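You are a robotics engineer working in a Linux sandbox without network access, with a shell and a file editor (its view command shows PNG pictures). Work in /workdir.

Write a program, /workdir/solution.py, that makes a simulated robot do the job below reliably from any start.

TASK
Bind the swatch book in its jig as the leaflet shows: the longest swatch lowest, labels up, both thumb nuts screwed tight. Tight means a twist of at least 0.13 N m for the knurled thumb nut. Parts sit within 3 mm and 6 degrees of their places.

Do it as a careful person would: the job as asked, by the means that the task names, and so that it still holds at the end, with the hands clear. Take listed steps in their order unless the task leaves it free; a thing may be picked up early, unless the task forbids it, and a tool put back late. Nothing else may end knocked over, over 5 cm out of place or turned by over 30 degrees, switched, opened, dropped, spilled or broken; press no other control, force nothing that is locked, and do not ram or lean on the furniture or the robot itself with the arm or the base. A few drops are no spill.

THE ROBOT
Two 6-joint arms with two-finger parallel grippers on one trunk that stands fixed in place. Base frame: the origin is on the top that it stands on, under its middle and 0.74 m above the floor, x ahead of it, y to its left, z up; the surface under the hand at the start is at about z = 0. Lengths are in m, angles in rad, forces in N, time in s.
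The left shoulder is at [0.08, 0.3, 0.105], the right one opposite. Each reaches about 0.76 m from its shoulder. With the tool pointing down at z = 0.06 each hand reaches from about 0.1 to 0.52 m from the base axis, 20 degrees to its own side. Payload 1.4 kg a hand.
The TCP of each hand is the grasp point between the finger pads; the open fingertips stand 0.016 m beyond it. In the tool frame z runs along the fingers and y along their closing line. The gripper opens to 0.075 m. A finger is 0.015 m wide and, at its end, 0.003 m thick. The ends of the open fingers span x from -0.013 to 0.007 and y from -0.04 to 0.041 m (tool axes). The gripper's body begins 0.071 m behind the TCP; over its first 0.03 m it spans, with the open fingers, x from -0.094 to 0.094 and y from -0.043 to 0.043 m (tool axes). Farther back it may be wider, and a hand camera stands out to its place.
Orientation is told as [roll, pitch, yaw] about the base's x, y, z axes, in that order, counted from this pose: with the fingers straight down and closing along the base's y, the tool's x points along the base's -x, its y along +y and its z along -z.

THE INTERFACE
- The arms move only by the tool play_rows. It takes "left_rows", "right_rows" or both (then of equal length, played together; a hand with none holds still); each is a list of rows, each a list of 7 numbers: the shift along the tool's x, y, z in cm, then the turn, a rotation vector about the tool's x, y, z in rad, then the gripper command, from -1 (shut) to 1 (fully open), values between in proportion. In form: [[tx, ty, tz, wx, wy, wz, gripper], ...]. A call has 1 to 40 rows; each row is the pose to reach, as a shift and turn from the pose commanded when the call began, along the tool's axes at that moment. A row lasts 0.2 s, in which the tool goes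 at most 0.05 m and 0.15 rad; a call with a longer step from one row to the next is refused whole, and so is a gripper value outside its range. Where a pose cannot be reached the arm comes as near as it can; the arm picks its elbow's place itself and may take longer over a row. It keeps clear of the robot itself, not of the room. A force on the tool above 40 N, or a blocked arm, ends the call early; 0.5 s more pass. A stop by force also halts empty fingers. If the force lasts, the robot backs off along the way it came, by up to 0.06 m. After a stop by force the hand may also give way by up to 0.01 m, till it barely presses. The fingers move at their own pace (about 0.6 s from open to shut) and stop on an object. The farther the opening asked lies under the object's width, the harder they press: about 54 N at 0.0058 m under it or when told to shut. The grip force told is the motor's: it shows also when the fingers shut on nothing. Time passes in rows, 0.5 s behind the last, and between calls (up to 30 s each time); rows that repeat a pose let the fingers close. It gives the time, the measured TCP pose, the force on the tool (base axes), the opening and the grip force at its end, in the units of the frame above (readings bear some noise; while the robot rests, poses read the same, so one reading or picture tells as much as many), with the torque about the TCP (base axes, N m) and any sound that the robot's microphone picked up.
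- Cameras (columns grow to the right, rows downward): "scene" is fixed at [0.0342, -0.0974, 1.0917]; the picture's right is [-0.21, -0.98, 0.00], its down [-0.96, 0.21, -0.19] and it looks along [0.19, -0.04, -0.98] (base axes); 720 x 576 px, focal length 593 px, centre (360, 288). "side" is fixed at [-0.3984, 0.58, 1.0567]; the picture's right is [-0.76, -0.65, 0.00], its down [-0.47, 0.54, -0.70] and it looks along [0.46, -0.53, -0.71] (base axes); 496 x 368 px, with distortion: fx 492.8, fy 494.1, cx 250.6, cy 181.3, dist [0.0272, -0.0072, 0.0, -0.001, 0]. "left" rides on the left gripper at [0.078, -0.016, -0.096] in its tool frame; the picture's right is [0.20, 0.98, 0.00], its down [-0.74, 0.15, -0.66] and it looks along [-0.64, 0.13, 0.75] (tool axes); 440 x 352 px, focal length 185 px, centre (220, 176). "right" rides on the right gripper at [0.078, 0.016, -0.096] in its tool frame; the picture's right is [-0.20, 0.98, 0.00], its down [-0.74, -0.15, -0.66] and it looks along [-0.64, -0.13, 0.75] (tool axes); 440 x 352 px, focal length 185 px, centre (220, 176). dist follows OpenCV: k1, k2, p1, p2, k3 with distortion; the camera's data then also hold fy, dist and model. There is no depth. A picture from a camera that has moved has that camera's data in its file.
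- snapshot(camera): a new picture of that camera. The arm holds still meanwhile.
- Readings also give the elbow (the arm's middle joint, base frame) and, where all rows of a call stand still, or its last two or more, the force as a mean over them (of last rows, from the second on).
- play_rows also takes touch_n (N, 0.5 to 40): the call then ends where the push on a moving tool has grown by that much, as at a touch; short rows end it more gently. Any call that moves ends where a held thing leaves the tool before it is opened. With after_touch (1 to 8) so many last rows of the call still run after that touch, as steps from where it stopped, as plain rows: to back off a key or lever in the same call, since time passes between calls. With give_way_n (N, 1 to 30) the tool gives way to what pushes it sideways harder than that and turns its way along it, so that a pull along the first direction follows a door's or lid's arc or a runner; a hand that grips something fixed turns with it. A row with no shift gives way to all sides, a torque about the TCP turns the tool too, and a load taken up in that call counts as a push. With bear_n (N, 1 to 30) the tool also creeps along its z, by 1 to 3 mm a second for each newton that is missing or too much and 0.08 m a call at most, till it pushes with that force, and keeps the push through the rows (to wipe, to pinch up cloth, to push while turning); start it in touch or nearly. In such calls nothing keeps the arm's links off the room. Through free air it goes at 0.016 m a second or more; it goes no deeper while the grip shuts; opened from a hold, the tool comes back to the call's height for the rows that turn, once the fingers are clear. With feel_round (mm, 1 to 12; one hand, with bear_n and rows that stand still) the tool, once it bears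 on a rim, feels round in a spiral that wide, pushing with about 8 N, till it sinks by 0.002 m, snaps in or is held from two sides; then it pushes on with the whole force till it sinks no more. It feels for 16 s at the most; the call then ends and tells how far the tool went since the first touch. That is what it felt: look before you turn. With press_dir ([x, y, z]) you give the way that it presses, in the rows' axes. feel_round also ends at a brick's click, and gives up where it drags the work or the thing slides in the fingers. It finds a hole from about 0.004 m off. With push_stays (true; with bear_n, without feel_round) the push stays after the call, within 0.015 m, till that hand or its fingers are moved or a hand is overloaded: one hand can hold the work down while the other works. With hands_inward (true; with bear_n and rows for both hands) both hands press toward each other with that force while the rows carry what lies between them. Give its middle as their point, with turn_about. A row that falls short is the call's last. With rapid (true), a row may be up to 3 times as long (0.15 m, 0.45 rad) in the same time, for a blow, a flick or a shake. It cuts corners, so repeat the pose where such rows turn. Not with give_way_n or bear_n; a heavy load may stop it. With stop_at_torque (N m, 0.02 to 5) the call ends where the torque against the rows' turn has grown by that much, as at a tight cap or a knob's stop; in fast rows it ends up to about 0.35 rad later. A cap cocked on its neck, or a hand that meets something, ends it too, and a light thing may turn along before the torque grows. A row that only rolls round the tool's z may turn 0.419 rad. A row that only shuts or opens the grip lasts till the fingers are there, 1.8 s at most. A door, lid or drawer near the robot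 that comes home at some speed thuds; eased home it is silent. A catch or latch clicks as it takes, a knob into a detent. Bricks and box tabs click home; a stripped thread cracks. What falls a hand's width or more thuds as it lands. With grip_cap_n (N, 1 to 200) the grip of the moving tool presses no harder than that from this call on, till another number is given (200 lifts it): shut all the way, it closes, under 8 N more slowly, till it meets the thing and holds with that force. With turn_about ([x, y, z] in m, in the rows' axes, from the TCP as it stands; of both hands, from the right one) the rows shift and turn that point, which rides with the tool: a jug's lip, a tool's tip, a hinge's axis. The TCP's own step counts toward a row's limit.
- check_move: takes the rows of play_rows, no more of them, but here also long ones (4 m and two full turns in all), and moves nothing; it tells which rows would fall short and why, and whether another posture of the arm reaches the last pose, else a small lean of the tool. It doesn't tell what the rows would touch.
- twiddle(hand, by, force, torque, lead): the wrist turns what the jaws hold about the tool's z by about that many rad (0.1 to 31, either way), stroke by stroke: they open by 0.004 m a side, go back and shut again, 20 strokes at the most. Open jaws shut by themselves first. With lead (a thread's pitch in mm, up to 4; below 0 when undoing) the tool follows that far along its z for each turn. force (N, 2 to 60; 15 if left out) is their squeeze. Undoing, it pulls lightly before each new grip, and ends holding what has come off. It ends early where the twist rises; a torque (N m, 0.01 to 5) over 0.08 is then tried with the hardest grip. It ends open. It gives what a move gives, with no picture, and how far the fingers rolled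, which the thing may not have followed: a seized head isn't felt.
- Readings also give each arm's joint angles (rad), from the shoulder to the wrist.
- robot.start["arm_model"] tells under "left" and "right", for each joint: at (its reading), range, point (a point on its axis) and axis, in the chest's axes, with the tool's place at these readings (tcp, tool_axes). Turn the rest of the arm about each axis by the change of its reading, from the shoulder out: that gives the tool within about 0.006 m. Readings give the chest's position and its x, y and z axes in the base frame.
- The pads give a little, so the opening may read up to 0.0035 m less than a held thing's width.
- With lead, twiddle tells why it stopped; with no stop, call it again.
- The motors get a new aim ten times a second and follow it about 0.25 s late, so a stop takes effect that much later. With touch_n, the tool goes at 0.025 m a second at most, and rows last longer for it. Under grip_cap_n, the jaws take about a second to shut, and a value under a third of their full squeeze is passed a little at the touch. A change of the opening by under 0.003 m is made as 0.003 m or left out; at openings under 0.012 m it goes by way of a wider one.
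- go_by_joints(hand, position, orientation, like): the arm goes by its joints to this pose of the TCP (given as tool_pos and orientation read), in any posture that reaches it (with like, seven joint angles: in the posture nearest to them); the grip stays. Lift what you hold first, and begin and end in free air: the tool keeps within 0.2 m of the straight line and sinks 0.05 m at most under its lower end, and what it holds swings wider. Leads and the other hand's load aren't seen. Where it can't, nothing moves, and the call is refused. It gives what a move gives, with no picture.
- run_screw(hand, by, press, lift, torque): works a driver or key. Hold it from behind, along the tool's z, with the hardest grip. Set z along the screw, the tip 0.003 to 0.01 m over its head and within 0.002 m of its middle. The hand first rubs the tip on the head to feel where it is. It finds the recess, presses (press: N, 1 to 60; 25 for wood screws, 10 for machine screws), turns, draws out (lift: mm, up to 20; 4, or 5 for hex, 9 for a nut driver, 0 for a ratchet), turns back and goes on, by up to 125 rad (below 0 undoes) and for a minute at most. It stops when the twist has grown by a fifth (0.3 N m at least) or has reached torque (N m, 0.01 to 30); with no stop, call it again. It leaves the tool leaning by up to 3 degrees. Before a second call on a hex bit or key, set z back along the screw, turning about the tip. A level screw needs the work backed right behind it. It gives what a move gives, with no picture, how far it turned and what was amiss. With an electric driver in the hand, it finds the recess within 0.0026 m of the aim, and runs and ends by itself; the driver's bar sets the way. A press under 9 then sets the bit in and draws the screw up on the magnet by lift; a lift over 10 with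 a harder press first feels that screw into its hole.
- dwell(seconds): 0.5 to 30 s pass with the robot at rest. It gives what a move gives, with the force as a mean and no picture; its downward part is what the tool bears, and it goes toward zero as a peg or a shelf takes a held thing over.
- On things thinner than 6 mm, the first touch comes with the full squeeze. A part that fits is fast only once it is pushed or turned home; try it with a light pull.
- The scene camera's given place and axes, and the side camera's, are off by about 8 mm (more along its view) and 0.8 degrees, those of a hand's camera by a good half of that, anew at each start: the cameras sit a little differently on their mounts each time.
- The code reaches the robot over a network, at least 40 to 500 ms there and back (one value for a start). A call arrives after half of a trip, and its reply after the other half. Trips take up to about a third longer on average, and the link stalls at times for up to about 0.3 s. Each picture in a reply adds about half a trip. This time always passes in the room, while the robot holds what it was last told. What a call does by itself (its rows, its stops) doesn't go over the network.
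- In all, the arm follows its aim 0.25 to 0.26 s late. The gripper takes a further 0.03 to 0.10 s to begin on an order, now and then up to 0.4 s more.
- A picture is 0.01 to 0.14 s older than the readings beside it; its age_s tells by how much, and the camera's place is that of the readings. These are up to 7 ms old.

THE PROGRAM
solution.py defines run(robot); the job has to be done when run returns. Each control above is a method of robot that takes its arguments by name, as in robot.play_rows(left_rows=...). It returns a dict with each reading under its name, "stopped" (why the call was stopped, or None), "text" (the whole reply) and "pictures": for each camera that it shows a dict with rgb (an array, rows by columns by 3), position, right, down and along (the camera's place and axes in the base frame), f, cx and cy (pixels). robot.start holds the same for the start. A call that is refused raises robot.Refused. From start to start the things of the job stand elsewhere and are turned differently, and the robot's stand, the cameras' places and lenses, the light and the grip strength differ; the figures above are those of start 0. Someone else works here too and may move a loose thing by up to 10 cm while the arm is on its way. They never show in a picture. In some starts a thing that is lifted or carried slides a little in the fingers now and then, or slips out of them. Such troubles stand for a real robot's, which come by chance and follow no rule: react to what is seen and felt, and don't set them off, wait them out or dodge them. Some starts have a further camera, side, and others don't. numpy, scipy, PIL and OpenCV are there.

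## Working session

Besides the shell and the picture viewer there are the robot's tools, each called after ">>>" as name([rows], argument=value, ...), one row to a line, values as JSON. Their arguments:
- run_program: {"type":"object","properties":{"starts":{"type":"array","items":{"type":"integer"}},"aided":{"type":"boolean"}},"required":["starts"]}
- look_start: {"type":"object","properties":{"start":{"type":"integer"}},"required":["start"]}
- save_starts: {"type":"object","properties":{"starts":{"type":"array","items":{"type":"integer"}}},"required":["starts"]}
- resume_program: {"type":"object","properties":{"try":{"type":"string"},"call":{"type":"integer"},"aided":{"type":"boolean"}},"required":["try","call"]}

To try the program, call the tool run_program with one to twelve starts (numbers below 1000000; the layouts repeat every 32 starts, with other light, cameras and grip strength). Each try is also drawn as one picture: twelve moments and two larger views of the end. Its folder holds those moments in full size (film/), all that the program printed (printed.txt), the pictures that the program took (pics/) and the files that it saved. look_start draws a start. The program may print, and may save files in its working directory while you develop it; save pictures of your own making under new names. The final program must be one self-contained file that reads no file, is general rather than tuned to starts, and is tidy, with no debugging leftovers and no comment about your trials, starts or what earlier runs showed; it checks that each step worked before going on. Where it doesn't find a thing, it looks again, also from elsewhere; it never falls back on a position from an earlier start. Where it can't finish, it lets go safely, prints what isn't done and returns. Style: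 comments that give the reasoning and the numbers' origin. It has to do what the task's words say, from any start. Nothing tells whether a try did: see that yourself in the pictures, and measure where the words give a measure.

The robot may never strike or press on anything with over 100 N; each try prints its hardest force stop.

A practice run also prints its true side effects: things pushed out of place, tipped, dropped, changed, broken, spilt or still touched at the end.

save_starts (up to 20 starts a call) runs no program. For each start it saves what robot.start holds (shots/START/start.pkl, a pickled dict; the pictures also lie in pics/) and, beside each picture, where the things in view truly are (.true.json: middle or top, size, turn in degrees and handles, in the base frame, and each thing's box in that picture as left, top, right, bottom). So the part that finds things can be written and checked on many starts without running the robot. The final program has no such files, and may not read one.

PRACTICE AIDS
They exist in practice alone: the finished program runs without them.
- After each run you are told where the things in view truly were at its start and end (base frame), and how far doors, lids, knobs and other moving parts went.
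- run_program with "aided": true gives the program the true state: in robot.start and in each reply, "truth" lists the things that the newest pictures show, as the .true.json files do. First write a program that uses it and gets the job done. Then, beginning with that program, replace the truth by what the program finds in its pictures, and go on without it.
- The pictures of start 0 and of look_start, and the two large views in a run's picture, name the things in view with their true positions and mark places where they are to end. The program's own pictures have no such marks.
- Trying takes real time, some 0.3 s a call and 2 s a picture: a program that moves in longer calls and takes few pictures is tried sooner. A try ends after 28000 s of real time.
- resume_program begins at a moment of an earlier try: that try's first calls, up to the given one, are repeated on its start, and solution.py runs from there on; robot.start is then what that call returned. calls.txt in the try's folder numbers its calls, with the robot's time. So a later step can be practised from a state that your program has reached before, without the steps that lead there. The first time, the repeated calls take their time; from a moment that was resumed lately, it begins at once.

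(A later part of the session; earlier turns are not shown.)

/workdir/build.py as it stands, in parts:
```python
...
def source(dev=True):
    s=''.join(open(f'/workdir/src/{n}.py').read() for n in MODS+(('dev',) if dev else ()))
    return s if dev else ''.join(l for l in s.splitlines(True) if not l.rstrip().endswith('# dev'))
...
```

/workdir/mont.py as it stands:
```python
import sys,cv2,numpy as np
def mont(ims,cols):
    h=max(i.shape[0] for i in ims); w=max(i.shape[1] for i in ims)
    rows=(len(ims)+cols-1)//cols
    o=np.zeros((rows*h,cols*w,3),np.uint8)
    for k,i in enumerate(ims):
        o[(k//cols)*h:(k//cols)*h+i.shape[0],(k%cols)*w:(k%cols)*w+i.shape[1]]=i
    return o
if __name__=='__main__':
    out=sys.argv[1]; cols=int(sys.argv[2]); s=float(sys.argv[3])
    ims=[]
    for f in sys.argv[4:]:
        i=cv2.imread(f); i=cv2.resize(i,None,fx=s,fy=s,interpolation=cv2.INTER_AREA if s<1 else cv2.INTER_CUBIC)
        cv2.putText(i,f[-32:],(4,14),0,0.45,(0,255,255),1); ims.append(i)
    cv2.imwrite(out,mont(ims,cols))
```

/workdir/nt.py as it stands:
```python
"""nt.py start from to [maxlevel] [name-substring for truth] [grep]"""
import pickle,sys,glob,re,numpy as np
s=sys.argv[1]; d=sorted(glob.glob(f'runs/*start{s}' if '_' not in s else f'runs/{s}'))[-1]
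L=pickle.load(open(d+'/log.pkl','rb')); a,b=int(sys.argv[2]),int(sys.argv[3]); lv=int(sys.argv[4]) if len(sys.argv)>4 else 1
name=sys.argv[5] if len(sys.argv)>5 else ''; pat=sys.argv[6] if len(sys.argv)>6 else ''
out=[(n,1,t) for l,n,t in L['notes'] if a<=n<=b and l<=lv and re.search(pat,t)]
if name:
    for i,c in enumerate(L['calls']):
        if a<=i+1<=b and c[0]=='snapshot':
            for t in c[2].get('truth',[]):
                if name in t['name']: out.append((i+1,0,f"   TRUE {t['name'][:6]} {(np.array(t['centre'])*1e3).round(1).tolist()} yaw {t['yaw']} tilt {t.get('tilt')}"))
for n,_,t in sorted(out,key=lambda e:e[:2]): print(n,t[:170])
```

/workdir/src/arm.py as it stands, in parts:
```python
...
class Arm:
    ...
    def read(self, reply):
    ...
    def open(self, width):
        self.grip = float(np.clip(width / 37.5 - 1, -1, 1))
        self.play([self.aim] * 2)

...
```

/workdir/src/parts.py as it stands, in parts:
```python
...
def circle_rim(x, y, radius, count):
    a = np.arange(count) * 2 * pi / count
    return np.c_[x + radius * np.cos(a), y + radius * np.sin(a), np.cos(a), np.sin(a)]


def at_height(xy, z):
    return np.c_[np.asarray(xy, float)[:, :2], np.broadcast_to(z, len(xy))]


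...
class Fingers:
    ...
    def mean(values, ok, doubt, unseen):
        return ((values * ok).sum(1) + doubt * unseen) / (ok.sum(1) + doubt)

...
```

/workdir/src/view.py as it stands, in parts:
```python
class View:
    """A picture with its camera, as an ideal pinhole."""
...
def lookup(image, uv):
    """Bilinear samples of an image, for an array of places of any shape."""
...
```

```bash
cd /workdir; python - <<'E'
import pickle
L=pickle.load(open('/workdir/runs/019_start74/log.pkl','rb'))
for i in (255,256,257,258,259,262,314,315,316,317,318,322,330): 
    c=L['calls'][i]
    print(i+1,c[0],c[2].get('right_tool_pos'),c[2].get('right_joint angles'),c[2].get('stopped'))
E
python nt.py 80 232 264 2 '' 'PICK|go|nudge|trim' | cut -c1-200 | head -50
```

```text
256 play_rows [-0.2103, -0.5752, 0.1667] [-2.346, 0.433, 0.0, 1.115, 1.365, 1.578, 0.003] None
257 play_rows [-0.2102, -0.5753, 0.1671] [-2.346, 0.431, 0.0, 1.114, 1.367, 1.576, 0.003] stopped in row 5 (left hand): the held thing left the tool; the commanded pose is now the measured one
258 go_by_joints [-0.2102, -0.5753, 0.1671] [-2.346, 0.431, 0.0, 1.114, 1.367, 1.576, 0.003] None
259 play_rows [-0.2102, -0.5753, 0.1671] [-2.346, 0.431, 0.0, 1.114, 1.367, 1.576, 0.003] None
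260 play_rows [-0.2102, -0.5753, 0.1671] [-2.346, 0.431, 0.0, 1.114, 1.367, 1.576, 0.003] None
263 play_rows [-0.2101, -0.5753, 0.167] [-2.346, 0.431, 0.0, 1.114, 1.367, 1.576, 0.003] None
315 play_rows [-0.21, -0.5753, 0.1666] [-2.346, 0.433, 0.0, 1.115, 1.365, 1.576, 0.003] None
316 snapshot None None None
317 play_rows [-0.21, -0.5753, 0.1666] [-2.346, 0.433, 0.0, 1.115, 1.365, 1.576, 0.003] stopped in row 4 (left hand): the held thing left the tool; the commanded pose is now the measured one
318 go_by_joints [-0.21, -0.5753, 0.1666] [-2.346, 0.433, 0.0, 1.115, 1.365, 1.576, 0.003] stopped (left hand): the held thing left the tool; the commanded pose is now the measured one
319 play_rows [-0.21, -0.5753, 0.1666] [-2.346, 0.433, 0.0, 1.115, 1.365, 1.576, 0.003] None
323 play_rows [-0.2102, -0.5752, 0.1665] [-2.346, 0.433, 0.0, 1.115, 1.365, 1.576, 0.003] None
331 play_rows [-0.2102, -0.5752, 0.1665] [-2.346, 0.433, 0.0, 1.115, 1.365, 1.576, 0.003] None
232    go [0.00 -14.6 0.00 0.00 0.00 0.00] miss [-0.59 9.6 8.6 -5.5 0.59 -0.54] lead [-1.27 -20.4 -2.3 9.0 -0.74 -4.1]
232   trim [-0.73 1.37 -0.73 1.50] h -0.23
233    go [0.00 -14.1 0.00 0.00 0.00 0.00] miss [0.10 5.1 17.2 -11.1 -0.07 0.31] lead [-1.27 -20.4 -2.3 9.0 -0.74 -4.1]
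233   trim [-0.82 1.47 -0.82 1.60] h -0.30
234    go [0.00 -14.3 0.00 0.00 0.00 0.00] miss [-0.24 12.4 3.3 -1.12 -0.06 -0.19] lead [-1.27 -20.4 -2.3 9.0 -0.74 -4.1]
234   trim [-0.99 1.71 -0.99 1.84] h -0.26
235    go [0.00 -14.2 0.00 0.00 0.00 0.00] miss [1.35 0.64 24.8 -17.0 0.04 0.10] lead [-1.27 -20.4 -2.3 9.0 -0.74 -4.1]
235   trim [-1.02 1.70 -1.02 1.83] h -0.12
236    go [0.00 -13.9 0.00 0.00 0.00 0.00] miss [0.05 6.7 6.8 -5.1 -0.20 0.20] lead [-1.27 -20.4 -2.3 9.0 -0.74 -4.1]
236   trim [-0.97 1.63 -0.97 1.76] h 1.50
237    go [0.00 -10.5 0.00 0.00 0.00 0.00] miss [-0.57 5.3 15.7 -5.4 -0.19 -0.33] lead [-1.27 -20.4 -2.3 9.0 -0.74 -4.1]
238   trim [-1.76 3.1 -1.76 3.3] h -0.29
239    go [0.00 -14.3 0.00 0.00 0.00 0.00] miss [-0.98 5.1 17.0 -10.8 0.39 -0.06] lead [-1.27 -20.4 -2.3 9.0 -0.74 -4.1]
239   trim [-1.93 3.3 -1.93 3.5] h -0.19
240    go [0.00 -14.1 0.00 0.00 0.00 0.00] miss [-0.08 11.3 4.9 -2.6 0.00 0.03] lead [-1.27 -20.4 -2.3 9.0 -0.74 -4.1]
240   trim [-2.1 3.5 -2.1 3.7] h -0.10
241    go [0.00 -13.9 0.00 0.00 0.00 0.00] miss [-0.40 9.8 -1.38 0.95 -0.54 -0.08] lead [-1.27 -20.4 -2.3 9.0 -0.74 -4.1]
241   trim [-2.1 3.5 -2.1 3.7] h 1.89
242    go [0.00 -9.7 0.00 0.00 0.00 0.00] miss [0.45 8.5 -3.7 4.8 0.15 0.10] lead [-1.27 -20.4 -2.3 9.0 -0.74 -4.1]
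242   trim [-2.4 3.9 -2.4 4.1] h 3.3
243    nudge [-16.0 -5.5 7.4] came [-0.93 3.7 12.1 -13.6 -5.0 7.2] kick [32.6 24.0 30.3]
243   trim [-1.97 2.9 -1.97 2.9] h 0.69
244    go [0.00 -12.3 0.00 0.00 0.00 0.00] miss [0.83 6.5 7.5 0.64 -0.44 0.11] lead [-1.27 -20.4 -2.3 9.0 -0.74 -4.1]
244   trim [-2.9 4.0 -2.9 4.0] h -0.23
245    go [0.00 -14.2 0.00 0.00 0.00 0.00] miss [1.45 5.9 15.5 -9.5 -0.02 -0.09] lead [-1.27 -20.4 -2.3 9.0 -0.74 -4.1]
245   trim [-3.2 4.4 -3.2 4.4] h -0.25
246    go [0.00 -14.3 0.00 0.00 0.00 0.00] miss [-0.62 11.4 5.8 -1.81 0.24 0.38] lead [-1.27 -20.4 -2.3 9.0 -0.74 -4.1]
246   trim [-3.6 4.9 -3.6 4.9] h -0.40
247    go [0.00 -14.6 0.00 0.00 0.00 0.00] miss [-0.37 12.1 3.2 -0.50 -0.20 -0.23] lead [-1.27 -20.4 -2.3 9.0 -0.74 -4.1]
247   trim [-3.9 5.3 -3.9 5.3] h -0.06
248    go [0.00 -13.9 0.00 0.00 0.00 0.00] miss [-0.70 13.0 1.37 -0.58 -0.32 -0.12] lead [-1.27 -20.4 -2.3 9.0 -0.74 -4.1]
249   trim [-3.9 5.5 -3.9 5.5] h -0.03
250    go [0.00 -13.9 0.00 0.00 0.00 0.00] miss [-0.76 12.4 4.5 0.25 0.54 0.27] lead [-1.27 -20.4 -2.3 9.0 -0.74 -4.1]
250   trim [-4.5 6.2 -4.5 6.2] h -0.50
251    go [0.00 -14.9 0.00 0.00 0.00 0.00] miss [0.76 9.4 9.8 -7.0 -0.33 -0.20] lead [-1.27 -20.4 -2.3 9.0 -0.74 -4.1]
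251   trim [-4.5 6.3 -4.5 6.2] h -0.44
252    go [0.00 -14.8 0.00 0.00 0.00 0.00] miss [0.72 9.3 -5.1 0.67 0.30 0.02] lead [-1.27 -20.4 -2.3 9.0 -0.74 -4.1]
252   trim [-4.2 5.8 -4.2 5.7] h 3.0
253    go [-1.65 118.2 -234.2 133.2 4.8 -1.18] miss [-1.84 -12.0 28.2 -15.5 -1.01 -4.0] lead [-6.0 23.0 -6.7 45.0 13.7 -16.2]
253   trim [-0.40 0.18 -0.40 0.24] h 7.2
254    nudge [-3.7 0.00 0.00] came [1.42 12.3 32.8 -22.6 0.07 1.92] kick [36.0 24.6 27.7]
254   trim [-0.25 -0.03 -0.25 0.03] h -6.1
255    go [0.00 -26.4 0.00 0.00 0.00 0.00] miss [1.43 13.4 10.4 -7.0 -0.27 0.11] lead [-0.62 -20.4 -12.2 9.0 -0.39 -2.7]
255   trim [-0.22 -0.07 -0.22 -0.01] h -4.8
256    go [0.00 -23.6 0.00 0.00 0.00 0.00] miss [0.29 6.7 8.0 -5.5 1.89 -0.22] lead [-0.62 -20.4 -12.2 9.0 -0.39 -2.7]
256   trim [0.04 0.06 0.04 0.13] h 1.09
257    go [0.00 -11.3 0.00 0.00 0.00 0.00] miss [-0.29 -5.7 2.9 -8.2 0.02 0.16] lead [-0.62 -20.4 -12.2 9.0 -0.39 -2.7]
257   trim [0.99 -1.27 0.99 -1.20] h 8.3
258    nudge [7.9 -0.00 0.00] came [1.01 -2.3 -5.1 15.1 0.33 -0.04] kick [26.3 24.6 27.7]
258   trim [-0.69 1.19 -0.69 1.26] h 10.2
```

```bash
cd /workdir; python nt.py 90 250 277 2 '' 'PICK|go|nudge|trim' | cut -c1-200 | head -50; python nt.py 90 470 478 2 '' 'PICK|go|TROU'; python - <<'E'
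import pickle
for s,cs in ((90,(476,)),(67,(364,384,404,421,432,454)),(74,(1254,))):
  L=pickle.load(open(f'/workdir/runs/019_start{s}/log.pkl','rb'))
  for i in cs:
    c=L['calls'][i-1]; h='left' if 'left_rows' in c[1] else 'right'
    print(s,i,h,len(c[1][h+'_rows']),c[2][h+'_tool_pos'],c[2][h+'_orientation'],c[2][h+'_joint angles'],[l[:260] for l in c[2]['text'].split('\n') if 'reach' in l])
E
```

```text
251    go [-3.3 -55.7 161.0 -218.4 0.94 -8.9] miss [0.35 -3.8 0.80 3.9 -1.63 0.01] lead [-4.1 -27.8 16.0 -19.8 -5.2 -11.6]
253    go [-0.45 80.7 -0.71 -3.0 3.0 -1.51] miss [2.9 -0.34 5.7 -8.1 1.45 -1.71] lead [3.8 21.7 -4.1 -22.6 6.2 -11.6]
254   trim [0.19 -0.25 0.19 -0.15] h 10.7
255    go [0.00 41.1 0.00 0.00 0.00 0.00] miss [3.9 -5.9 0.37 -0.18 -1.57 1.97] lead [3.8 21.9 -4.1 -1.20 -5.7 4.5]
256    go [0.00 15.0 0.00 0.00 0.00 0.00] miss [0.47 -8.1 -5.9 6.3 -0.14 0.27] lead [3.8 21.9 -4.1 -1.20 -5.7 4.5]
259    go [0.00 -16.3 -31.6 47.9 0.00 0.00] miss [-2.2 6.4 -10.2 -2.7 -0.13 -1.86] lead [3.8 -25.1 -23.6 14.5 -5.7 4.5]
260    go [2.2 -47.6 -122.4 176.4 0.13 1.86] miss [-2.4 2.1 -9.1 -5.4 -0.03 -1.44] lead [12.0 -25.1 -23.6 14.5 -5.7 19.5]
261    go [78.8 537.2 -746.2 211.9 -2.5 89.3] miss [3.0 2.3 -3.5 -2.1 0.80 1.37] lead [14.4 21.9 -17.2 18.3 -16.6 20.9]
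262    go [-2.8 -20.1 33.5 -26.5 -1.01 -1.31] miss [-1.92 11.4 1.82 1.52 -0.69 1.11] lead [-4.3 -26.6 15.4 -16.9 -17.1 -10.4]
263   trim [-1.16 0.33 -1.16 0.39] h 0.56
264    go [0.00 -15.0 0.00 0.00 0.00 0.00] miss [3.6 9.0 -0.53 2.1 2.3 -0.09] lead [4.6 -34.6 -0.32 0.90 -5.7 4.2]
264   trim [-1.65 -0.13 -1.65 -0.07] h 3.0
265    nudge [-6.6 -8.4 0.00] came [-0.38 0.69 2.3 -7.0 -11.3 0.28] kick [27.1 34.9 26.6]
265   trim [0.62 -0.22 0.62 -0.16] h 2.1
266    nudge [3.4 6.0 0.00] came [1.69 0.85 -1.79 3.3 0.02 0.17] kick [32.7 35.2 26.6]
266   trim [-0.04 -0.75 -0.04 -0.68] h 2.4
267    nudge [-3.9 5.5 0.00] came [-0.39 -0.53 1.29 -0.20 3.9 -0.26] kick [26.7 43.2 26.6]
267   trim [-0.21 -0.70 -0.21 -0.64] h 2.3
268    nudge [-4.0 1.56 0.00] came [0.91 -0.18 -1.24 -3.0 1.47 0.18] kick [31.8 45.4 26.6]
268   trim [0.24 0.39 0.24 0.48] h 2.4
269    nudge [4.1 -0.00 0.00] came [-0.12 0.53 0.18 3.6 -0.14 -0.03] kick [32.7 30.9 26.6]
269   trim [-0.59 -0.40 -0.59 -0.32] h 2.5
270    nudge [-4.4 -0.00 0.00] came [0.86 -0.19 0.48 -5.3 -0.35 0.29] kick [33.3 30.9 26.6]
270   trim [0.29 0.85 0.29 0.96] h 2.3
271    nudge [5.5 -5.5 2.4] came [-0.02 0.17 -0.74 6.4 -7.9 6.6] kick [33.4 30.9 27.2]
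271   trim [-0.30 -0.61 -0.30 -0.80] h 2.4
272    nudge [-5.2 5.5 -6.3] came [0.01 -0.73 -0.11 -6.7 4.7 -6.1] kick [31.9 45.5 26.6]
272   trim [0.91 0.70 0.90 0.69] h 2.3
273    nudge [6.3 0.00 -0.00] came [0.27 0.46 -0.37 8.4 0.04 -0.26] kick [32.3 27.5 26.9]
274    go [0.00 24.4 0.00 0.00 0.00 0.00] miss [0.39 -9.0 -1.78 4.0 0.52 -0.25] lead [4.6 20.3 -0.32 0.90 -5.7 4.2]
275    go [0.00 20.1 0.00 0.00 0.00 0.00] miss [0.60 -19.1 -0.46 0.08 0.14 -0.33] lead [4.6 20.3 -0.32 0.90 -5.7 4.2]
277    go [0.00 -22.4 0.00 0.00 0.00 0.00] miss [-0.35 2.5 -1.13 3.3 -2.1 1.00] lead [4.6 -34.6 -0.32 0.90 -5.7 4.2]
471    go [-2349.2 -1146.7 1315.7 -210.9 27.4 1257.5] miss [-2.7 -17.4 -2.6 -6.8 3.8 -3.0] lead [-7.5 -32.8 15.5 -24.4 22.1 13.8]
474    go [-16.3 -137.5 294.1 -396.8 0.69 -30.2] miss [2.6 -5.4 -6.1 5.7 14.1 -0.20] lead [-5.6 -20.6 17.3 -19.6 0.75 -16.5]
477 TROUBLE the right arm was stopped: out of reach
478    go [0.00 -15.2 -42.1 57.3 0.00 0.00] miss [-0.03 -14.5 -1.59 6.8 0.54 1.93] lead [-1.66 -16.9 -22.2 19.5 0.75 -0.22]
90 476 right 5 [0.118, -0.4988, 0.0445] [0.143, 0.241, 2.76] [-1.635, -0.525, 0.0, 2.608, 0.845, 1.389, 1.925] ["right hand out of reach, approached as far as the arm can: row 3 (row 3: the arm would meet the robot's body; short by 0.012 m and 0.035 rad)"]
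67 364 left 7 [0.0474, 0.1313, 0.0387] [0.148, -0.009, 2.874] [1.909, -0.538, 0.0, 2.567, 0.962, 1.573, -1.499] ["left hand out of reach, approached as far as the arm can: row 4 (row 4: the arm would meet the robot's body; short by 0.007 m and 0.035 rad)"]
67 384 left 6 [0.0825, 0.1258, 0.0363] [0.107, -0.14, 2.856] [1.52, -0.461, 0.0, 2.517, 1.03, 1.405, -1.895] ["left hand out of reach, approached as far as the arm can: row 4 (row 4: the arm would meet the robot's body; short by 0.007 m and 0.035 rad)"]
67 404 left 7 [0.0548, 0.1246, 0.043] [0.201, 0.139, 2.904] [2.021, -0.538, 0.0, 2.592, 0.918, 1.747, -1.386] ["left hand out of reach, approached as far as the arm can: row 3 (row 3: the arm would meet the robot's body; short by 0.008 m and 0.052 rad)"]
67 421 left 7 [0.0549, 0.1313, 0.0435] [-0.154, -0.075, -0.251] [1.365, -0.489, 0.0, 2.517, 0.942, 1.569, 1.107] ["left hand out of reach, approached as far as the arm can: row 3 (row 3: the arm would meet the robot's body; short by 0.003 m and 0.017 rad)"]
67 432 left 40 [0.1486, 0.2022, 0.0866] [-0.098, 0.024, -2.803] [1.211, -0.501, 0.0, 2.36, 1.381, 1.597, -1.588] ["left hand out of reach, approached as far as the arm can: row 34 (row 34: the arm would meet the robot's body; short by 0.003 m and 0.07 rad)"]
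67 454 right 5 [0.0568, 0.1242, 0.0261] [-0.052, 0.018, -0.242] [1.466, 0.651, 0.0, 1.358, 1.182, 1.546, 1.707] ["right hand out of reach, approached as far as the arm can: row 4 (row 4: the arm would meet the robot's body; short by 0.003 m and 0.0 rad)"]
74 1254 left 3 [0.3513, -0.0418, 0.0628] [0.002, -0.023, -0.557] [0.841, 0.983, 0.0, 0.618, 1.52, 1.58, 0.284] ['left hand out of reach, approached as far as the arm can: row 2 (row 2: joint 4 at its end (1 is at the shoulder); short by 0.006 m and 0.035 rad)']
```

```bash
cd /workdir; cat > t_lag.py <<'E'
import pickle,sys,glob,re,numpy as np
def nums(t): return np.array([float(x) for x in re.findall(r'-?\d+\.?\d*',t)])
def lags(d):
    L=pickle.load(open(d+'/log.pkl','rb')); out=[]
    for l,n,t in L['notes']:
        if t.startswith('   go'):
            v=nums(t); c=L['calls'][n-1]; h='left' if 'left_rows' in c[1] else 'right'
            out.append((n,h,v[:6],v[6:12],v[12:],c[2].get(h+'_joint angles'),c[2].get(h+'_tool_pos')))
    return out
if __name__=='__main__':
    d=glob.glob('runs/'+sys.argv[1])[0]; a,b=int(sys.argv[3]),int(sys.argv[4])
    for n,h,step,miss,lead,r,p in lags(d):
        if h==sys.argv[2] and a<=n<=b and np.abs(step[1:4]).max()>40:
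            print(n,' '.join(('%s%3.0f'%('+' if s>0 else '-',l-m) if abs(s)>25 else '    ').ljust(6) for s,m,l in zip(step,miss,lead)),'r %3.0f z %3.0f'%(np.hypot(p[0]-.06,abs(p[1]-(.3 if h=='left' else -.3)))*1e3,p[2]*1e3),'step',step[1:4].round())
E
python t_lag.py 019_start80 left 0 330 | head -90
```

```text
3        --20   + 14                        r 185 z 160 step [-660.  552.   13.]
5        + 10   -  1                        r 381 z 161 step [ 661. -723.  -21.]
12        - -8   + 13                        r 191 z 161 step [-663.  746.   18.]
14 - -6   + 42   --44                 --18   r 453 z 121 step [  970. -1048.    17.]
17 - -8   + 31          --12          --19   r 479 z  47 step [179.  -8. -81.]
19               --22   + 22                 r 478 z  61 step [  8. -63.  55.]
20        --35   --31   + 28                 r 478 z  82 step [-35. -71.  52.]
21 +  7   --38   + 20   --24          --17   r 388 z  90 step [-518.  806. -234.]
24        --36   + 19   --24                 r 390 z  51 step [ -45.  227. -274.]
26        + 26                               r 386 z  28 step [52.  3. -3.]
32               --19   + 18                 r 382 z  31 step [-15. -29.  44.]
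33        --30   --22   + 17                 r 381 z  91 step [ -50. -156.  201.]
37        + 19   + 16   --24                 r 386 z  28 step [  29.  207. -258.]
43               --26   + 21                 r 382 z  32 step [-15. -29.  44.]
44        --36   --12   + 18                 r 385 z  89 step [ -41. -178.  214.]
45 - -7   --32   --18          + 15   + 18   r 372 z 132 step [ -31. -146.   -2.]
46 - -8   + 26   --13          + 18   + 16   r 468 z  93 step [ 259. -155.    5.]
49               + 13   --21                 r 471 z  45 step [  23.  162. -202.]
51               --34   + 26                 r 469 z  53 step [ -8. -35.  43.]
52               --31   + 27                 r 471 z  85 step [  -9. -124.  130.]
53 +  5   --36   + 16   + 18          --17   r 425 z 138 step [-196.   77.   52.]
54 +  2   + 29   +  9   + 14          --23   r 377 z  81 step [77. 96. 32.]
57               + 15   --28                 r 385 z  46 step [ -25.  178. -246.]
59        + 24                               r 387 z  26 step [60. -6. -4.]
68               --12   + 19                 r 384 z  26 step [-14. -28.  42.]
69        --30   --26   + 27                 r 383 z  85 step [ -52. -158.  213.]
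70 - -4   --34   --28                 + 20   r 425 z 141 step [ -78. -100.  -22.]
71 - -1   + 25   --25   --19          + 23   r 471 z  90 step [199. -99. -32.]
72               + 15   --28                 r 471 z  45 step [   5.  165. -187.]
104               --19   + 18                 r 473 z  48 step [-10. -32.  42.]
107               --20   + 18                 r 474 z  63 step [ -8. -36.  43.]
108               --25   + 25                 r 474 z  95 step [  -6. -100.  114.]
109 +  7   --18   + 16   + 16   --16   --19   r 188 z 163 step [-811.  639.  229.]
111        + 26   --24                        r 378 z 169 step [ 609. -727.   -4.]
205        --16   + 13                        r 188 z 160 step [-632.  732.   24.]
207 - -9   + 44   --51   + 43   + 18   --21   r 494 z  97 step [ 1159. -1291.    46.]
210        + 14   -  8   + 47                 r 505 z  92 step [ 47. -58.  30.]
212 +  0   --10   +  7   --18   --14   + 11   r 200 z  86 step [-1286.  1724.  -444.]
215        --15   + 20   --28                 r 212 z  64 step [-108.  184. -247.]
217        + 19                               r 206 z  43 step [100.  12. -10.]
219        + 27                               r 201 z  32 step [65.  0.  0.]
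223               --20   + 25                 r 192 z  38 step [-17. -38.  55.]
224        --23   --14   + 17                 r 193 z  83 step [ -46. -165.  169.]
225 - -7   + 26   - -5   + 51   + 15   --19   r 503 z  96 step [ 1270. -1709.   447.]
253        + 35   --35   + 60                 r 495 z  90 step [ 118. -234.  133.]
265        + 51   --63   + 88                 r 501 z  90 step [  47. -109.   44.]
286        --31   + 23   --45                 r 495 z  46 step [ -35.  159. -132.]
289               --45   + 42                 r 497 z  60 step [ 14. -73.  60.]
290        + 54   --94   + 68                 r 493 z  82 step [  26. -172.  129.]
294 +  3   --13   +  6   --17   --16   + 16   r 188 z 162 step [-1168.  1283.   -31.]
296        + 11   - -1                        r 384 z 174 step [ 592. -723.  -21.]
```

```bash
cd /workdir; python - <<'E'
from t_lag import *
rows=[]
for d in sorted(glob.glob('runs/019_*')):
    if d.endswith(('74','67')): continue
    for n,h,step,miss,lead,r,p in lags(d):
        if r and abs(step[2])>60 and abs(step[1])>20 : rows.append((r[3],np.sign(step[2]),(lead-miss)[2],np.sign(step[1]),(lead-miss)[1],np.abs(miss[1:4]).max()))
A=np.array(rows); e=[.2,.4,.45,.5,.55,.6,.7,.8,.9,1,1.2,1.5,2,2.7]
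for a,b in zip(e,e[1:]):
    s=A[(A[:,0]>=a)&(A[:,0]<b)]
    if len(s): print(a,len(s),'elbow lag -: %5.1f %4.1f  +: %5.1f %4.1f'%tuple(f(s[s[:,1]==k,2]) for k in (-1,1) for f in (np.mean,np.std)),' shoulder -: %5.1f %4.1f +: %5.1f %4.1f'%tuple(f(s[s[:,3]==k,4]) for k in (-1,1) for f in (np.mean,np.std)),'miss %.1f'%np.mean(s[:,5]))
E
python t_lag.py 019_start90 right 200 330
```

```text
0.2 2 elbow lag -: -18.7  3.6  +:   nan  nan  shoulder -:   nan  nan +:  29.0  0.3 miss 7.2
0.4 2 elbow lag -:  -8.8  9.1  +:   nan  nan  shoulder -:   nan  nan +:  24.6  2.0 miss 13.2
0.45 4 elbow lag -: -38.1 32.5  +:   nan  nan  shoulder -: -32.0  1.1 +:  40.2 18.9 miss 30.8
0.5 6 elbow lag -: -23.8 20.6  +:   nan  nan  shoulder -:   nan  nan +:  30.0 10.5 miss 20.7
0.55 9 elbow lag -: -32.7 25.7  +:  27.9  0.0  shoulder -: -39.5  3.3 +:  33.1 10.3 miss 23.7
0.6 14 elbow lag -: -24.3 19.5  +:  17.9  0.0  shoulder -: -39.8  3.8 +:  31.7  8.6 miss 20.3
0.7 33 elbow lag -: -25.1 15.6  +:   0.7 21.2  shoulder -: -33.3  8.6 +:  31.0  7.9 miss 19.8
0.8 35 elbow lag -: -24.0 12.8  +:  14.5 15.0  shoulder -: -33.3  8.4 +:  28.9  7.6 miss 15.5
0.9 46 elbow lag -: -23.0  7.7  +:  10.6 10.7  shoulder -: -36.4  6.3 +:  27.8  3.9 miss 12.1
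1 224 elbow lag -: -21.9  9.1  +:  13.8  7.0  shoulder -: -36.1  5.9 +:  22.3  5.2 miss 12.6
1.2 243 elbow lag -: -22.5  6.7  +:  16.3  6.2  shoulder -: -32.8  4.8 +:  23.6  4.2 miss 9.3
1.5 442 elbow lag -: -20.7  4.6  +:  14.9  5.0  shoulder -: -21.7  7.4 +:  19.4  4.5 miss 9.5
2 161 elbow lag -: -23.0  4.1  +:  17.0  3.9  shoulder -: -18.0  5.1 +:  12.1  5.1 miss 8.6
241        --22   + 23   + 12                 r 190 z 163 step [-632.  720.   41.]
243 + 14   + 25   --21   --13          + 25   r 416 z  93 step [ 866. -790.  -73.]
246               + 24   --26                 r 417 z  88 step [ -9.  44. -34.]
248 - -3   --26   + 15   --19          --13   r 278 z  87 step [-527.  737. -185.]
251        --24   + 15   --24                 r 284 z  62 step [ -56.  161. -218.]
253        + 22                               r 281 z  39 step [81. -1. -3.]
255        + 28                               r 278 z  30 step [41.  0.  0.]
259               --13   + 17                 r 281 z  42 step [-16. -32.  48.]
260        --27   --15   + 20                 r 281 z  87 step [ -48. -122.  176.]
261 + 11   + 20   --14   + 20          + 20   r 417 z  87 step [ 537. -746.  212.]
321        --42   + 27   --29                 r 416 z  48 step [ -29.  136. -137.]
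324               --16   + 15                 r 415 z  61 step [ -5. -39.  44.]
325        --38   - -6   + 13                 r 417 z  94 step [-25. -72.  71.]
327 - -6   --19   + 17   + 17          --14   r 188 z 162 step [-832.  725.  118.]
329        + 13   - -6                        r 379 z 163 step [ 624. -709.  -24.]
numpy/_core/fromnumeric.py:3860: RuntimeWarning: Mean of empty slice.
  return _methods._mean(a, axis=axis, dtype=dtype,
numpy/_core/_methods.py:144: RuntimeWarning: invalid value encountered in scalar divide
  ret = ret.dtype.type(ret / rcount)
numpy/_core/_methods.py:222: RuntimeWarning: Degrees of freedom <= 0 for slice
  ret = _var(a, axis=axis, dtype=dtype, out=out, ddof=ddof,
numpy/_core/_methods.py:180: RuntimeWarning: invalid value encountered in divide
  arrmean = um.true_divide(arrmean, div, out=arrmean,
numpy/_core/_methods.py:214: RuntimeWarning: invalid value encountered in scalar divide
  ret = ret.dtype.type(ret / rcount)
```

```bash
cd /workdir; for s in "65 644" "68 824" "69 631" "74 1037" "80 742" "87 587" "90 662"; do set -- $s; echo "== $s"; python nt.py $1 $(($2-22)) $2 1 '' 'PICK|find (f|s)|held|set|stroke|shut|TROU|MISS' | tail -9 | cut -c1-150; done
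```

```text
== 65 644
632   find second thumb nut score 0.85 0.84 agree 1.00 1.00 off [-0.30 0.58 0.31 0.00 -0.01 -0.00]
634   find second thumb nut score 0.83 0.82 agree 1.00 1.00 off [-0.53 -0.66 0.45 0.01 -0.01 -0.00]
637   shut 19.0 24.4
638   find second thumb nut score 0.80 0.78 agree 0.91 0.91 off [-0.95 -0.05 0.97 -0.02 1.35 0.01]
638   held [0.60 -0.14 19.1] [1.52 0.73 -0.00] 0.87
644   find second thumb nut score 0.58 0.33 agree 0.86 0.22 off [-0.00 -0.01 0.01 0.01 0.08 0.00]
644   find second thumb nut score 0.67 0.33 agree 0.79 0.48 off [-0.15 0.01 0.25 0.04 0.23 0.00]
644   held [0.60 -0.14 19.1] [1.52 0.73 -0.00] 0.87
644 TROUBLE the second thumb nut is not to be seen in the fingers
== 68 824
811   find second thumb nut score 0.84 0.83 agree 1.00 1.00 off [0.12 0.38 0.40 0.01 -0.02 -0.00]
814   find second thumb nut score 0.83 0.81 agree 0.96 1.00 off [-0.77 -0.14 0.64 -0.02 -0.02 -0.00]
817   shut 19.1 21.0
818   find second thumb nut score 0.81 0.75 agree 1.00 1.00 off [-1.02 -0.14 1.22 0.05 -1.16 0.00]
818   held [-0.40 -0.17 18.1] [1.04 -0.78 0.00] 1.24
824   find second thumb nut score 0.60 0.35 agree 0.77 0.24 off [-0.56 -0.17 0.49 0.04 0.55 0.00]
824   find second thumb nut score 0.73 0.30 agree 0.77 0.49 off [-1.29 -0.22 1.28 0.09 4.4 -0.01]
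824   held [-0.40 -0.17 18.1] [1.04 -0.78 0.00] 1.24
824 TROUBLE the second thumb nut is not to be seen in the fingers
== 69 631
621   find first thumb nut score 0.84 0.84 agree 1.00 1.00 off [0.39 -0.56 1.62 0.00 -0.09 -0.00]
623   find first thumb nut score 0.83 0.83 agree 1.00 1.00 off [0.57 -0.92 0.42 0.01 -0.04 0.00]
625   find first thumb nut score 0.83 0.81 agree 0.82 0.82 off [0.47 -0.27 0.60 0.01 -0.02 0.00]
627   find first thumb nut score 0.84 0.83 agree 0.84 0.84 off [0.87 -0.39 0.39 0.00 -0.01 -0.00]
630   shut 18.5 26.2
631   find first thumb nut score 0.60 0.25 agree 1.00 0.56 off [0.29 -0.76 0.13 0.67 0.39 -0.01]
631   find first thumb nut score 0.64 0.25 agree 1.00 0.32 off [0.50 -1.21 0.82 1.09 -0.17 -0.00]
631   held [1.25 -0.00 15.5] [2.1 -0.45 209.4] 10.6
631 TROUBLE the first thumb nut is not to be seen in the fingers
== 74 1037
1020   held [1.27 0.11 19.1] [0.46 -0.33 52.4] 1.11
1031   find first thumb nut score 0.70 0.58 agree 0.90 0.22 off [-0.14 -0.16 -0.13 0.02 0.20 0.00]
1031   held [1.40 0.09 19.1] [0.45 -0.36 52.4] 1.10
1032   set [-5.6 -8.2 -0.29 5.6 -4.5 -6.7]
1036   stroke [0.07 0.07 0.10] 18.7 10.9 [-0.02 8.4 47.3]
1037   find first thumb nut score 0.53 0.33 agree 0.66 0.70 off [0.34 -0.02 -0.18 -0.10 1.09 0.00]
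1037   find first thumb nut score 0.52 0.29 agree 0.86 0.62 off [-0.12 -0.16 0.18 -0.17 5.4 -0.01]
1037   held [1.39 0.09 19.1] [0.45 -0.36 52.4] 1.88
1037 TROUBLE the first thumb nut is not to be seen in the fingers
== 80 742
731   find first thumb nut score 0.83 0.80 agree 1.00 1.00 off [-1.32 -0.60 0.72 -0.00 -0.01 -0.00]
734   find first thumb nut score 0.84 0.82 agree 1.00 1.00 off [-0.19 -0.60 0.86 -0.01 -0.02 -0.00]
736   shut 18.4 23.9
737   find first thumb nut score 0.69 0.54 agree 1.00 1.00 off [-0.86 -0.36 0.23 0.14 -0.52 0.01]
737   held [0.88 0.05 16.0] [0.30 -0.82 52.4] 0.96
742   find first thumb nut score 0.59 0.33 agree 0.78 0.10 off [-0.15 0.08 0.02 0.02 -0.23 -0.00]
742   find first thumb nut score 0.60 0.34 agree 0.78 0.29 off [-0.13 0.11 0.02 0.02 -1.13 -0.00]
742   held [0.88 0.05 16.0] [0.30 -0.82 52.4] 0.96
742 TROUBLE the first thumb nut is not to be seen in the fingers
== 87 587
576   held [0.91 -0.09 20.1] [0.07 -0.50 104.7] 1.22
580   find first thumb nut score 0.81 0.78 agree 0.74 0.80 off [-0.09 -0.38 0.46 0.30 0.27 0.00]
580   held [1.03 -0.12 20.0] [0.00 -0.59 104.7] 1.05
582   set [-0.30 0.43 -1.62 0.97 -0.16 -0.07]
586   stroke [0.09 0.11 0.11] 18.7 12.1 [1.54 1.74 47.6]
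587   find first thumb nut score 0.62 0.38 agree 0.65 0.32 off [-0.06 -0.08 -0.04 -0.05 1.04 0.00]
587   find first thumb nut score 0.63 0.38 agree 0.68 0.30 off [-0.57 -1.59 2.4 0.69 4.6 -0.01]
587   held [1.01 -0.12 20.0] [0.01 -0.58 104.7] 7.7
587 TROUBLE the first thumb nut is not to be seen in the fingers
== 90 662
652   shut 18.6 25.2
653   find first thumb nut score 0.78 0.73 agree 0.92 0.92 off [-1.18 0.02 0.79 -0.02 0.31 -0.00]
653   held [-0.81 -0.08 19.8] [0.21 0.49 0.00] 0.96
659   find first thumb nut score 0.67 0.45 agree 0.91 0.91 off [-0.80 0.01 1.02 0.00 -1.28 -0.00]
659   held [-0.51 -0.09 19.4] [0.22 0.14 0.00] 1.44
662   find first thumb nut score 0.67 0.43 agree 0.91 0.91 off [-0.09 -0.02 0.19 0.01 -0.53 0.00]
662   find first thumb nut score 0.71 0.44 agree 0.91 0.16 off [0.05 -0.05 0.10 0.06 -1.69 0.00]
662   held [-0.53 -0.09 19.4] [0.22 0.15 0.00] 3.2
662 TROUBLE the first thumb nut is not to be seen in the fingers
```

```bash
cd /workdir; cat > vm.py <<'E'
"""vm.py run:call,call run:call ... [z2] [c(..)] [n4] [raw]"""
import sys,subprocess,cv2
from mont import mont
opts=[a for a in sys.argv[1:] if ':' not in a]; ims=[]
cols=int(next((a[1:] for a in opts if a[0]=='n'),4))
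for a in sys.argv[1:]:
    if ':' in a:
        r,cs=a.split(':')
        import glob
        r=sorted(glob.glob(f'runs/*start{r}'))[-1][5:] if '_' not in r else r
        for c in cs.split(','):
            sys.argv_backup=sys.argv; g={'__name__':'x'}; old=sys.argv; sys.argv=['vw.py',r,c]+opts
            exec(open('vw.py').read(),g); sys.argv=old; im=g['ims'][0]; cv2.putText(im,r.split('start')[1],(3,30),0,.5,(0,255,255),2); ims.append(im)
cv2.imwrite('v/a.png',mont(ims,min(cols,len(ims))))
E
python vm.py 65:638,644 68:824 69:631 74:1037 80:742 87:587 90:662 z3 "c(160,300,110,230)" n4 raw
```

```text
(no output)
```

View /workdir/v/a.png

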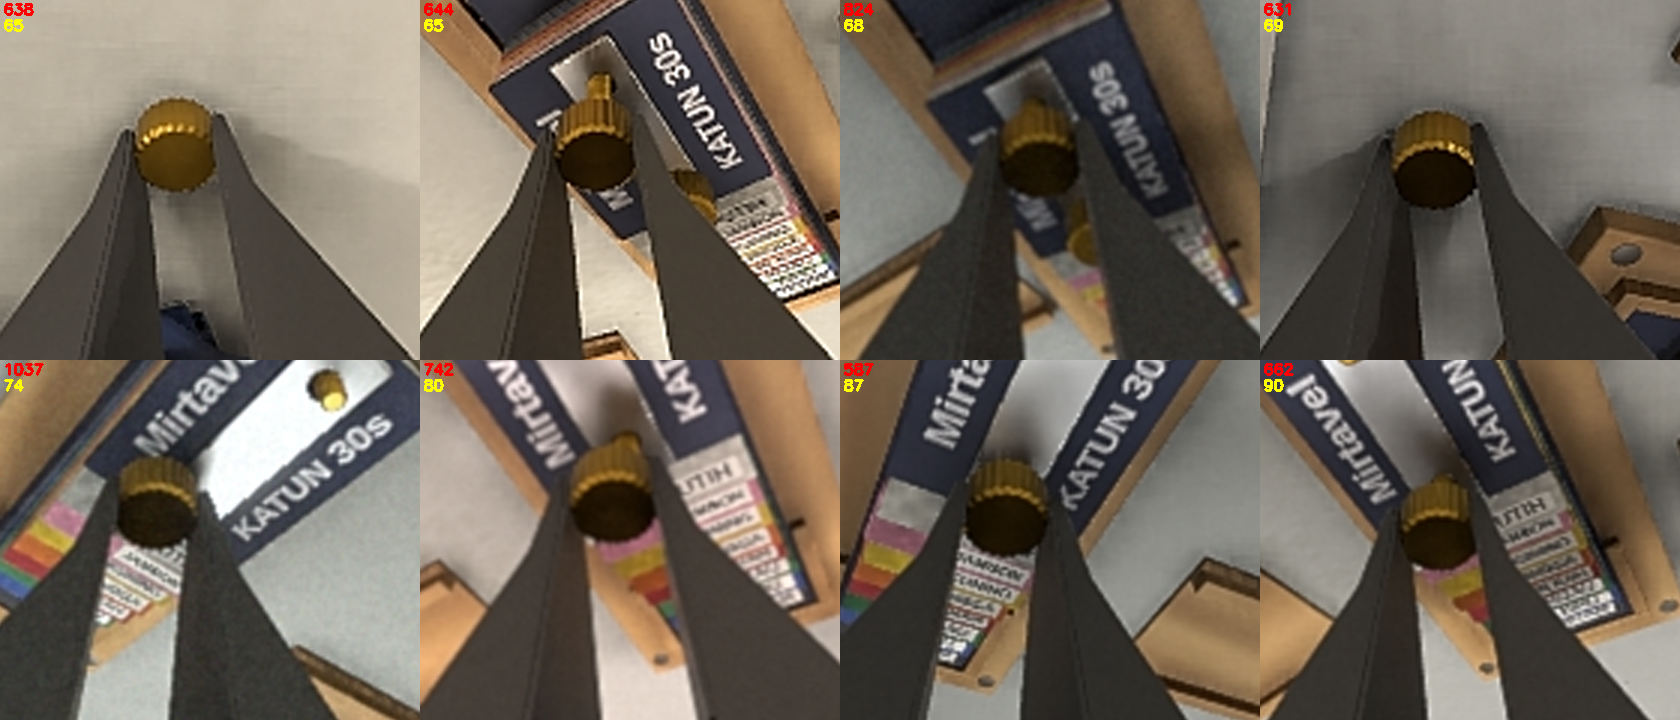

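```bash
cd /workdir; cat > t_lib.py <<'E'
import pickle,sys,glob,re,os,numpy as np,cv2,build
exec(build.source())
np.set_printoptions(precision=2,suppress=True,linewidth=200)
def load(d):
    L=pickle.load(open(d+'/log.pkl','rb'))
    fs=sorted((f for f in glob.glob(d+'/pics/*.png') if not os.path.basename(f).startswith('000')),key=lambda f:int(os.path.basename(f).split('_')[0]))
    L['pic']=dict(zip([i+1 for i,c in enumerate(L['calls']) if c[0]=='snapshot'][::-1],fs[::-1])); return L
def picture(L,n):
    c=L['calls'][n-1]; p=dict(c[2]['pictures'][c[1]['camera']]); p['rgb']=cv2.imread(L['pic'][n])[...,::-1]; return p
def run_of(s): return sorted(glob.glob(f'/workdir/runs/*start{s}' if '_' not in str(s) else f'/workdir/runs/{s}'))[-1]
def nums(t): return np.array([float(x) for x in re.findall(r'-?\d+\.?\d*',t)])
E
python - <<'E'
from t_lib import *
out=[]
for d in sorted(glob.glob('runs/019_*')):
    L=load(d); greys={'left':[],'right':[]}
    for n in list(L['pic'])[::-1][:40]:
        cam=L['calls'][n-1][1]['camera']
        if cam!='scene': View(picture(L,n),greys[cam])
    for n,tr in L['views']:
        ts=[t for t in tr if t[0]=='Nut' and t[2].mean()>0.8]
        if not ts: continue
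        t=max(ts,key=lambda t:t[2].mean()); cam=L['calls'][n-1][1]['camera']; v=View(picture(L,n),list(greys[cam]))
        A=np.linalg.lstsq(np.c_[t[5],np.ones(len(t[5]))],t[1],rcond=None)[0]
        uv=np.c_[at_height(circle_rim(0,0,4,6),13),np.ones(6)]@A
        out.append((int(d[-2:]),n,*lookup(v.tints,uv).mean(0)))
A=np.array(out); np.save('/tmp/nt.npy',A); print(len(A))
for lo in np.arange(-2.2,0.4,0.2):
    s=A[(A[:,2]>=lo)&(A[:,2]<lo+.2)]
    if len(s): print(round(lo,1),len(s),s[:,2:].mean(0),s[:,2:].std(0),s[:,3:].min(0),s[:,3:].max(0))
E
```

```text
Traceback (most recent call last):
  File "<stdin>", line 1, in <module>
  File "/workdir/t_lib.py", line 2, in <module>
    exec(build.source())
    ~~~~^^^^^^^^^^^^^^^^
  File "<string>", line 6, in <module>
  File "scipy/spatial/_ckdtree.pyx", line 11, in init scipy.spatial._ckdtree
  File "/workdir/nt.py", line 3, in <module>
    s=sys.argv[1]; d=sorted(glob.glob(f'runs/*start{s}' if '_' not in s else f'runs/{s}'))[-1]
      ~~~~~~~~^^^
IndexError: list index out of range
```

```bash
cd /workdir; mv nt.py nn.py; rm -rf __pycache__/nt.*; python - <<'E'
from t_lib import *
out=[]
for d in sorted(glob.glob('runs/019_*')):
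    L=load(d); greys={'left':[],'right':[]}
    for n in list(L['pic'])[::-1][:40]:
        cam=L['calls'][n-1][1]['camera']
        if cam!='scene': View(picture(L,n),greys[cam])
    for n,tr in L['views']:
        ts=[t for t in tr if t[0]=='Nut' and t[2].mean()>0.8]
        if not ts: continue
        t=max(ts,key=lambda t:t[2].mean()); cam=L['calls'][n-1][1]['camera']; v=View(picture(L,n),list(greys[cam]))
        A=np.linalg.lstsq(np.c_[t[5],np.ones(len(t[5]))],t[1],rcond=None)[0]
        uv=np.c_[at_height(circle_rim(0,0,4,6),13),np.ones(6)]@A
        out.append((int(d[-2:]),n,*lookup(v.tints,uv).mean(0)))
A=np.array(out); np.save('/tmp/nt.npy',A); print(len(A))
for lo in np.arange(-2.2,0.4,0.2):
    s=A[(A[:,2]>=lo)&(A[:,2]<lo+.2)]
    if len(s): print(round(lo,1),len(s),s[:,2:].mean(0),s[:,2:].std(0),s[:,3:].min(0),s[:,3:].max(0))
E
```

```text
423
-2.0 4 [-1.85  0.27  0.68] [0.03 0.01 0.03] [0.26 0.65] [0.29 0.72]
-1.8 60 [-1.69  0.25  0.8 ] [0.05 0.02 0.06] [0.21 0.5 ] [0.28 0.88]
-1.6 58 [-1.5   0.23  0.86] [0.06 0.02 0.1 ] [0.17 0.41] [0.27 0.98]
-1.4 71 [-1.31  0.22  0.93] [0.06 0.03 0.04] [0.16 0.75] [0.27 1.  ]
-1.2 66 [-1.1   0.23  0.93] [0.07 0.02 0.04] [0.16 0.86] [0.26 1.02]
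-1.0 77 [-0.93  0.24  0.94] [0.05 0.02 0.03] [0.16 0.82] [0.27 1.02]
-0.8 62 [-0.71  0.25  0.94] [0.06 0.02 0.04] [0.18 0.7 ] [0.28 0.99]
-0.6 13 [-0.54  0.24  0.91] [0.05 0.02 0.07] [0.21 0.7 ] [0.26 0.96]
-0.4 7 [-0.28  0.21  0.92] [0.06 0.01 0.01] [0.19 0.91] [0.22 0.94]
-0.2 4 [-0.12  0.2   0.89] [0.02 0.04 0.07] [0.14 0.77] [0.22 0.93]
0.0 1 [0.06 0.17 0.86] [0. 0. 0.] [0.17 0.86] [0.17 0.86]
```

```bash
cd /workdir; python nn.py 65 715 872 1 '' 'PICK|PUT|TURN|in place|find s|stroke|TROU|MISS|scene' | cut -c1-150; python nn.py 80 940 1070 0; python nn.py 80 1060 1070 1
```

```text
726   find second thumb nut score 0.84 0.83 agree 1.00 1.00 off [0.57 -0.13 0.44 -0.01 -0.02 0.01]
728   find second thumb nut score 0.83 0.82 agree 1.00 1.00 off [-0.64 0.61 0.54 -0.02 -0.02 0.00]
730   find second thumb nut score 0.85 0.84 agree 1.00 1.00 off [-0.14 0.60 0.39 -0.01 -0.02 0.00]
734   find second thumb nut score 0.78 0.74 agree 1.00 1.00 off [-0.19 0.43 -0.10 -0.41 -1.13 -0.00]
740   find second thumb nut score 0.64 0.46 agree 0.75 0.30 off [0.38 0.23 0.12 -0.22 -0.85 -0.00]
743   find second thumb nut score 0.64 0.47 agree 0.65 0.44 off [-0.62 0.19 0.45 -0.27 -0.90 -0.00]
748   stroke [0.11 0.11 0.15] 18.9 11.9 [-1.82 1.83 43.3]
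749   find second thumb nut score 0.80 0.78 agree 0.47 0.13 off [0.52 0.07 0.39 -0.04 0.09 -0.00]
749 PUT second thumb nut 0 0 [-1.78 1.67 -3.3]
754   find second thumb nut score 0.74 0.70 agree 0.66 0.73 off [0.03 -0.16 1.26 0.06 -0.08 -0.00]
754   in place second thumb nut 45.1 off [0.03 -0.16 1.26 0.06 -0.08 -0.00]
758   stroke [0.13 0.11 0.12] 19.4 14.6 [-0.97 1.59 43.3]
758 TURN second thumb nut height 3.8 twist -0.00
763   find second thumb nut score 0.73 0.67 agree 0.71 0.31 off [0.89 -1.30 -0.36 0.06 -0.04 -0.01]
763   in place second thumb nut 46.4 off [0.89 -1.30 -0.36 0.06 -0.04 -0.01]
767   stroke [0.09 0.10 0.10] 18.7 13.4 [-0.91 -0.23 43.1]
767 TURN second thumb nut height 3.4 twist -0.03
772   find second thumb nut score 0.76 0.61 agree 0.42 0.29 off [0.30 0.31 0.00 -0.02 0.09 0.00]
772   in place second thumb nut 46.0 off [0.30 0.31 0.00 -0.02 0.09 0.00]
776   stroke [0.11 0.11 0.10] 18.9 10.1 [-0.68 -0.34 42.0]
776 TURN second thumb nut height 3.4 twist -0.02
781   find second thumb nut score 0.75 0.56 agree 0.33 0.31 off [0.63 0.11 -0.51 0.09 -0.01 -0.00]
781   in place second thumb nut 46.0 off [99.0 99.0 99.0 9900.0 9900.0 9900.0]
781 TROUBLE the second thumb nut is not on its post
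786   find second thumb nut score 0.78 0.75 agree 0.16 0.74 off [0.48 -1.03 -3.0 0.10 0.05 -0.01]
786   in place second thumb nut 47.6 off [0.48 -1.03 -3.0 0.10 0.05 -0.01]
795   find second thumb nut score 0.66 0.54 agree 0.63 0.27 off [0.81 0.03 -1.92 -0.08 0.15 -0.00]
795   in place second thumb nut 45.1 off [0.81 0.03 -1.92 -0.08 0.15 -0.00]
799   stroke [0.11 0.13 0.08] 18.9 29.5 [0.30 -1.11 40.4]
799 TURN second thumb nut height 0.58 twist -0.02
804   find second thumb nut score 0.74 0.71 agree 0.51 0.60 off [1.09 -0.79 0.61 -0.05 0.03 -0.01]
804   in place second thumb nut 43.2 off [1.09 -0.79 0.61 -0.05 0.03 -0.01]
808   stroke [0.12 0.07 0.10] 18.9 29.1 [-0.30 0.56 42.4]
808 TURN second thumb nut height 1.19 twist -0.03
813   find second thumb nut score 0.73 0.70 agree 0.70 0.57 off [1.49 -0.26 -0.10 -0.11 0.06 -0.01]
813   in place second thumb nut 43.8 off [1.49 -0.26 -0.10 -0.11 0.06 -0.01]
817   stroke [0.12 0.11 0.12] 18.4 30.8 [-0.27 1.14 42.9]
817 TURN second thumb nut height 1.09 twist -0.01
822   find second thumb nut score 0.66 0.57 agree 0.60 0.26 off [1.27 -0.56 -1.04 -0.06 0.14 -0.01]
822   in place second thumb nut 43.7 off [1.27 -0.56 -1.04 -0.06 0.14 -0.01]
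826   stroke [0.13 0.13 0.08] 19.0 29.3 [-0.30 0.92 42.5]
826 TURN second thumb nut height 0.05 twist -0.01
831   find second thumb nut score 0.69 0.64 agree 0.41 0.26 off [0.36 -0.23 -1.42 -0.11 0.09 -0.00]
831   in place second thumb nut 42.7 off [0.36 -0.23 -1.42 -0.11 0.09 -0.00]
835   stroke [0.24 0.26 0.19] 19.0 32.7 [0.06 0.42 41.7]
835 TURN second thumb nut height -1.36 twist 0.11
840   find second thumb nut score 0.70 0.68 agree 0.20 0.24 off [3.0 -1.73 -3.7 -0.03 0.07 -0.03]
840   in place second thumb nut 42.6 off [99.0 99.0 99.0 9900.0 9900.0 9900.0]
840 TROUBLE the second thumb nut is not on its post
845   find second thumb nut score 0.79 0.75 agree 0.20 0.62 off [1.63 -0.37 -4.0 -0.15 0.16 -0.01]
845   in place second thumb nut 47.6 off [1.63 -0.37 -4.0 -0.15 0.16 -0.01]
854   find second thumb nut score 0.67 0.64 agree 0.29 0.32 off [2.2 -1.38 -6.0 0.11 -0.01 -0.02]
854   in place second thumb nut 45.1 off [2.2 -1.38 -6.0 0.11 -0.01 -0.02]
859 TROUBLE the right arm was stopped: stopped in row 10 (right hand): the held thing left the tool; the commanded pose is now the measured one
870   find second thumb nut score 0.69 0.63 agree 0.11 0.21 off [1.76 -0.71 -4.2 0.11 -0.01 -0.01]
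870   in place second thumb nut 45.1 off [99.0 99.0 99.0 9900.0 9900.0 9900.0]
870 TROUBLE the second thumb nut is not on its post
972 PUT first thumb nut 0 0 [-1.00 1.33 -3.6]
983 TURN first thumb nut height 4.0 twist -0.01
992 TURN first thumb nut height 3.2 twist 0.02
1002 TURN first thumb nut height 2.1 twist -0.00
1012 TURN first thumb nut height 0.61 twist 0.00
1021 TURN first thumb nut height 0.85 twist -0.02
1031 TURN first thumb nut height 0.36 twist -0.01
1041 TURN first thumb nut height -0.36 twist 0.05
1052 TURN first thumb nut height -1.07 twist 0.07
1061 TURN first thumb nut height -1.79 twist 0.12
1066 TROUBLE the first thumb nut is not on its post
1061   stroke [0.30 0.24 0.12] 18.8 28.7 [-0.45 1.67 43.0]
1061 TURN first thumb nut height -1.79 twist 0.12
1066   find first thumb nut score 0.58 0.37 agree 0.78 0.17 off [0.72 -0.41 -1.12 0.04 0.00 -0.01]
1066   in place first thumb nut 42.6 off [99.0 99.0 99.0 9900.0 9900.0 9900.0]
1066 TROUBLE the first thumb nut is not on its post
```

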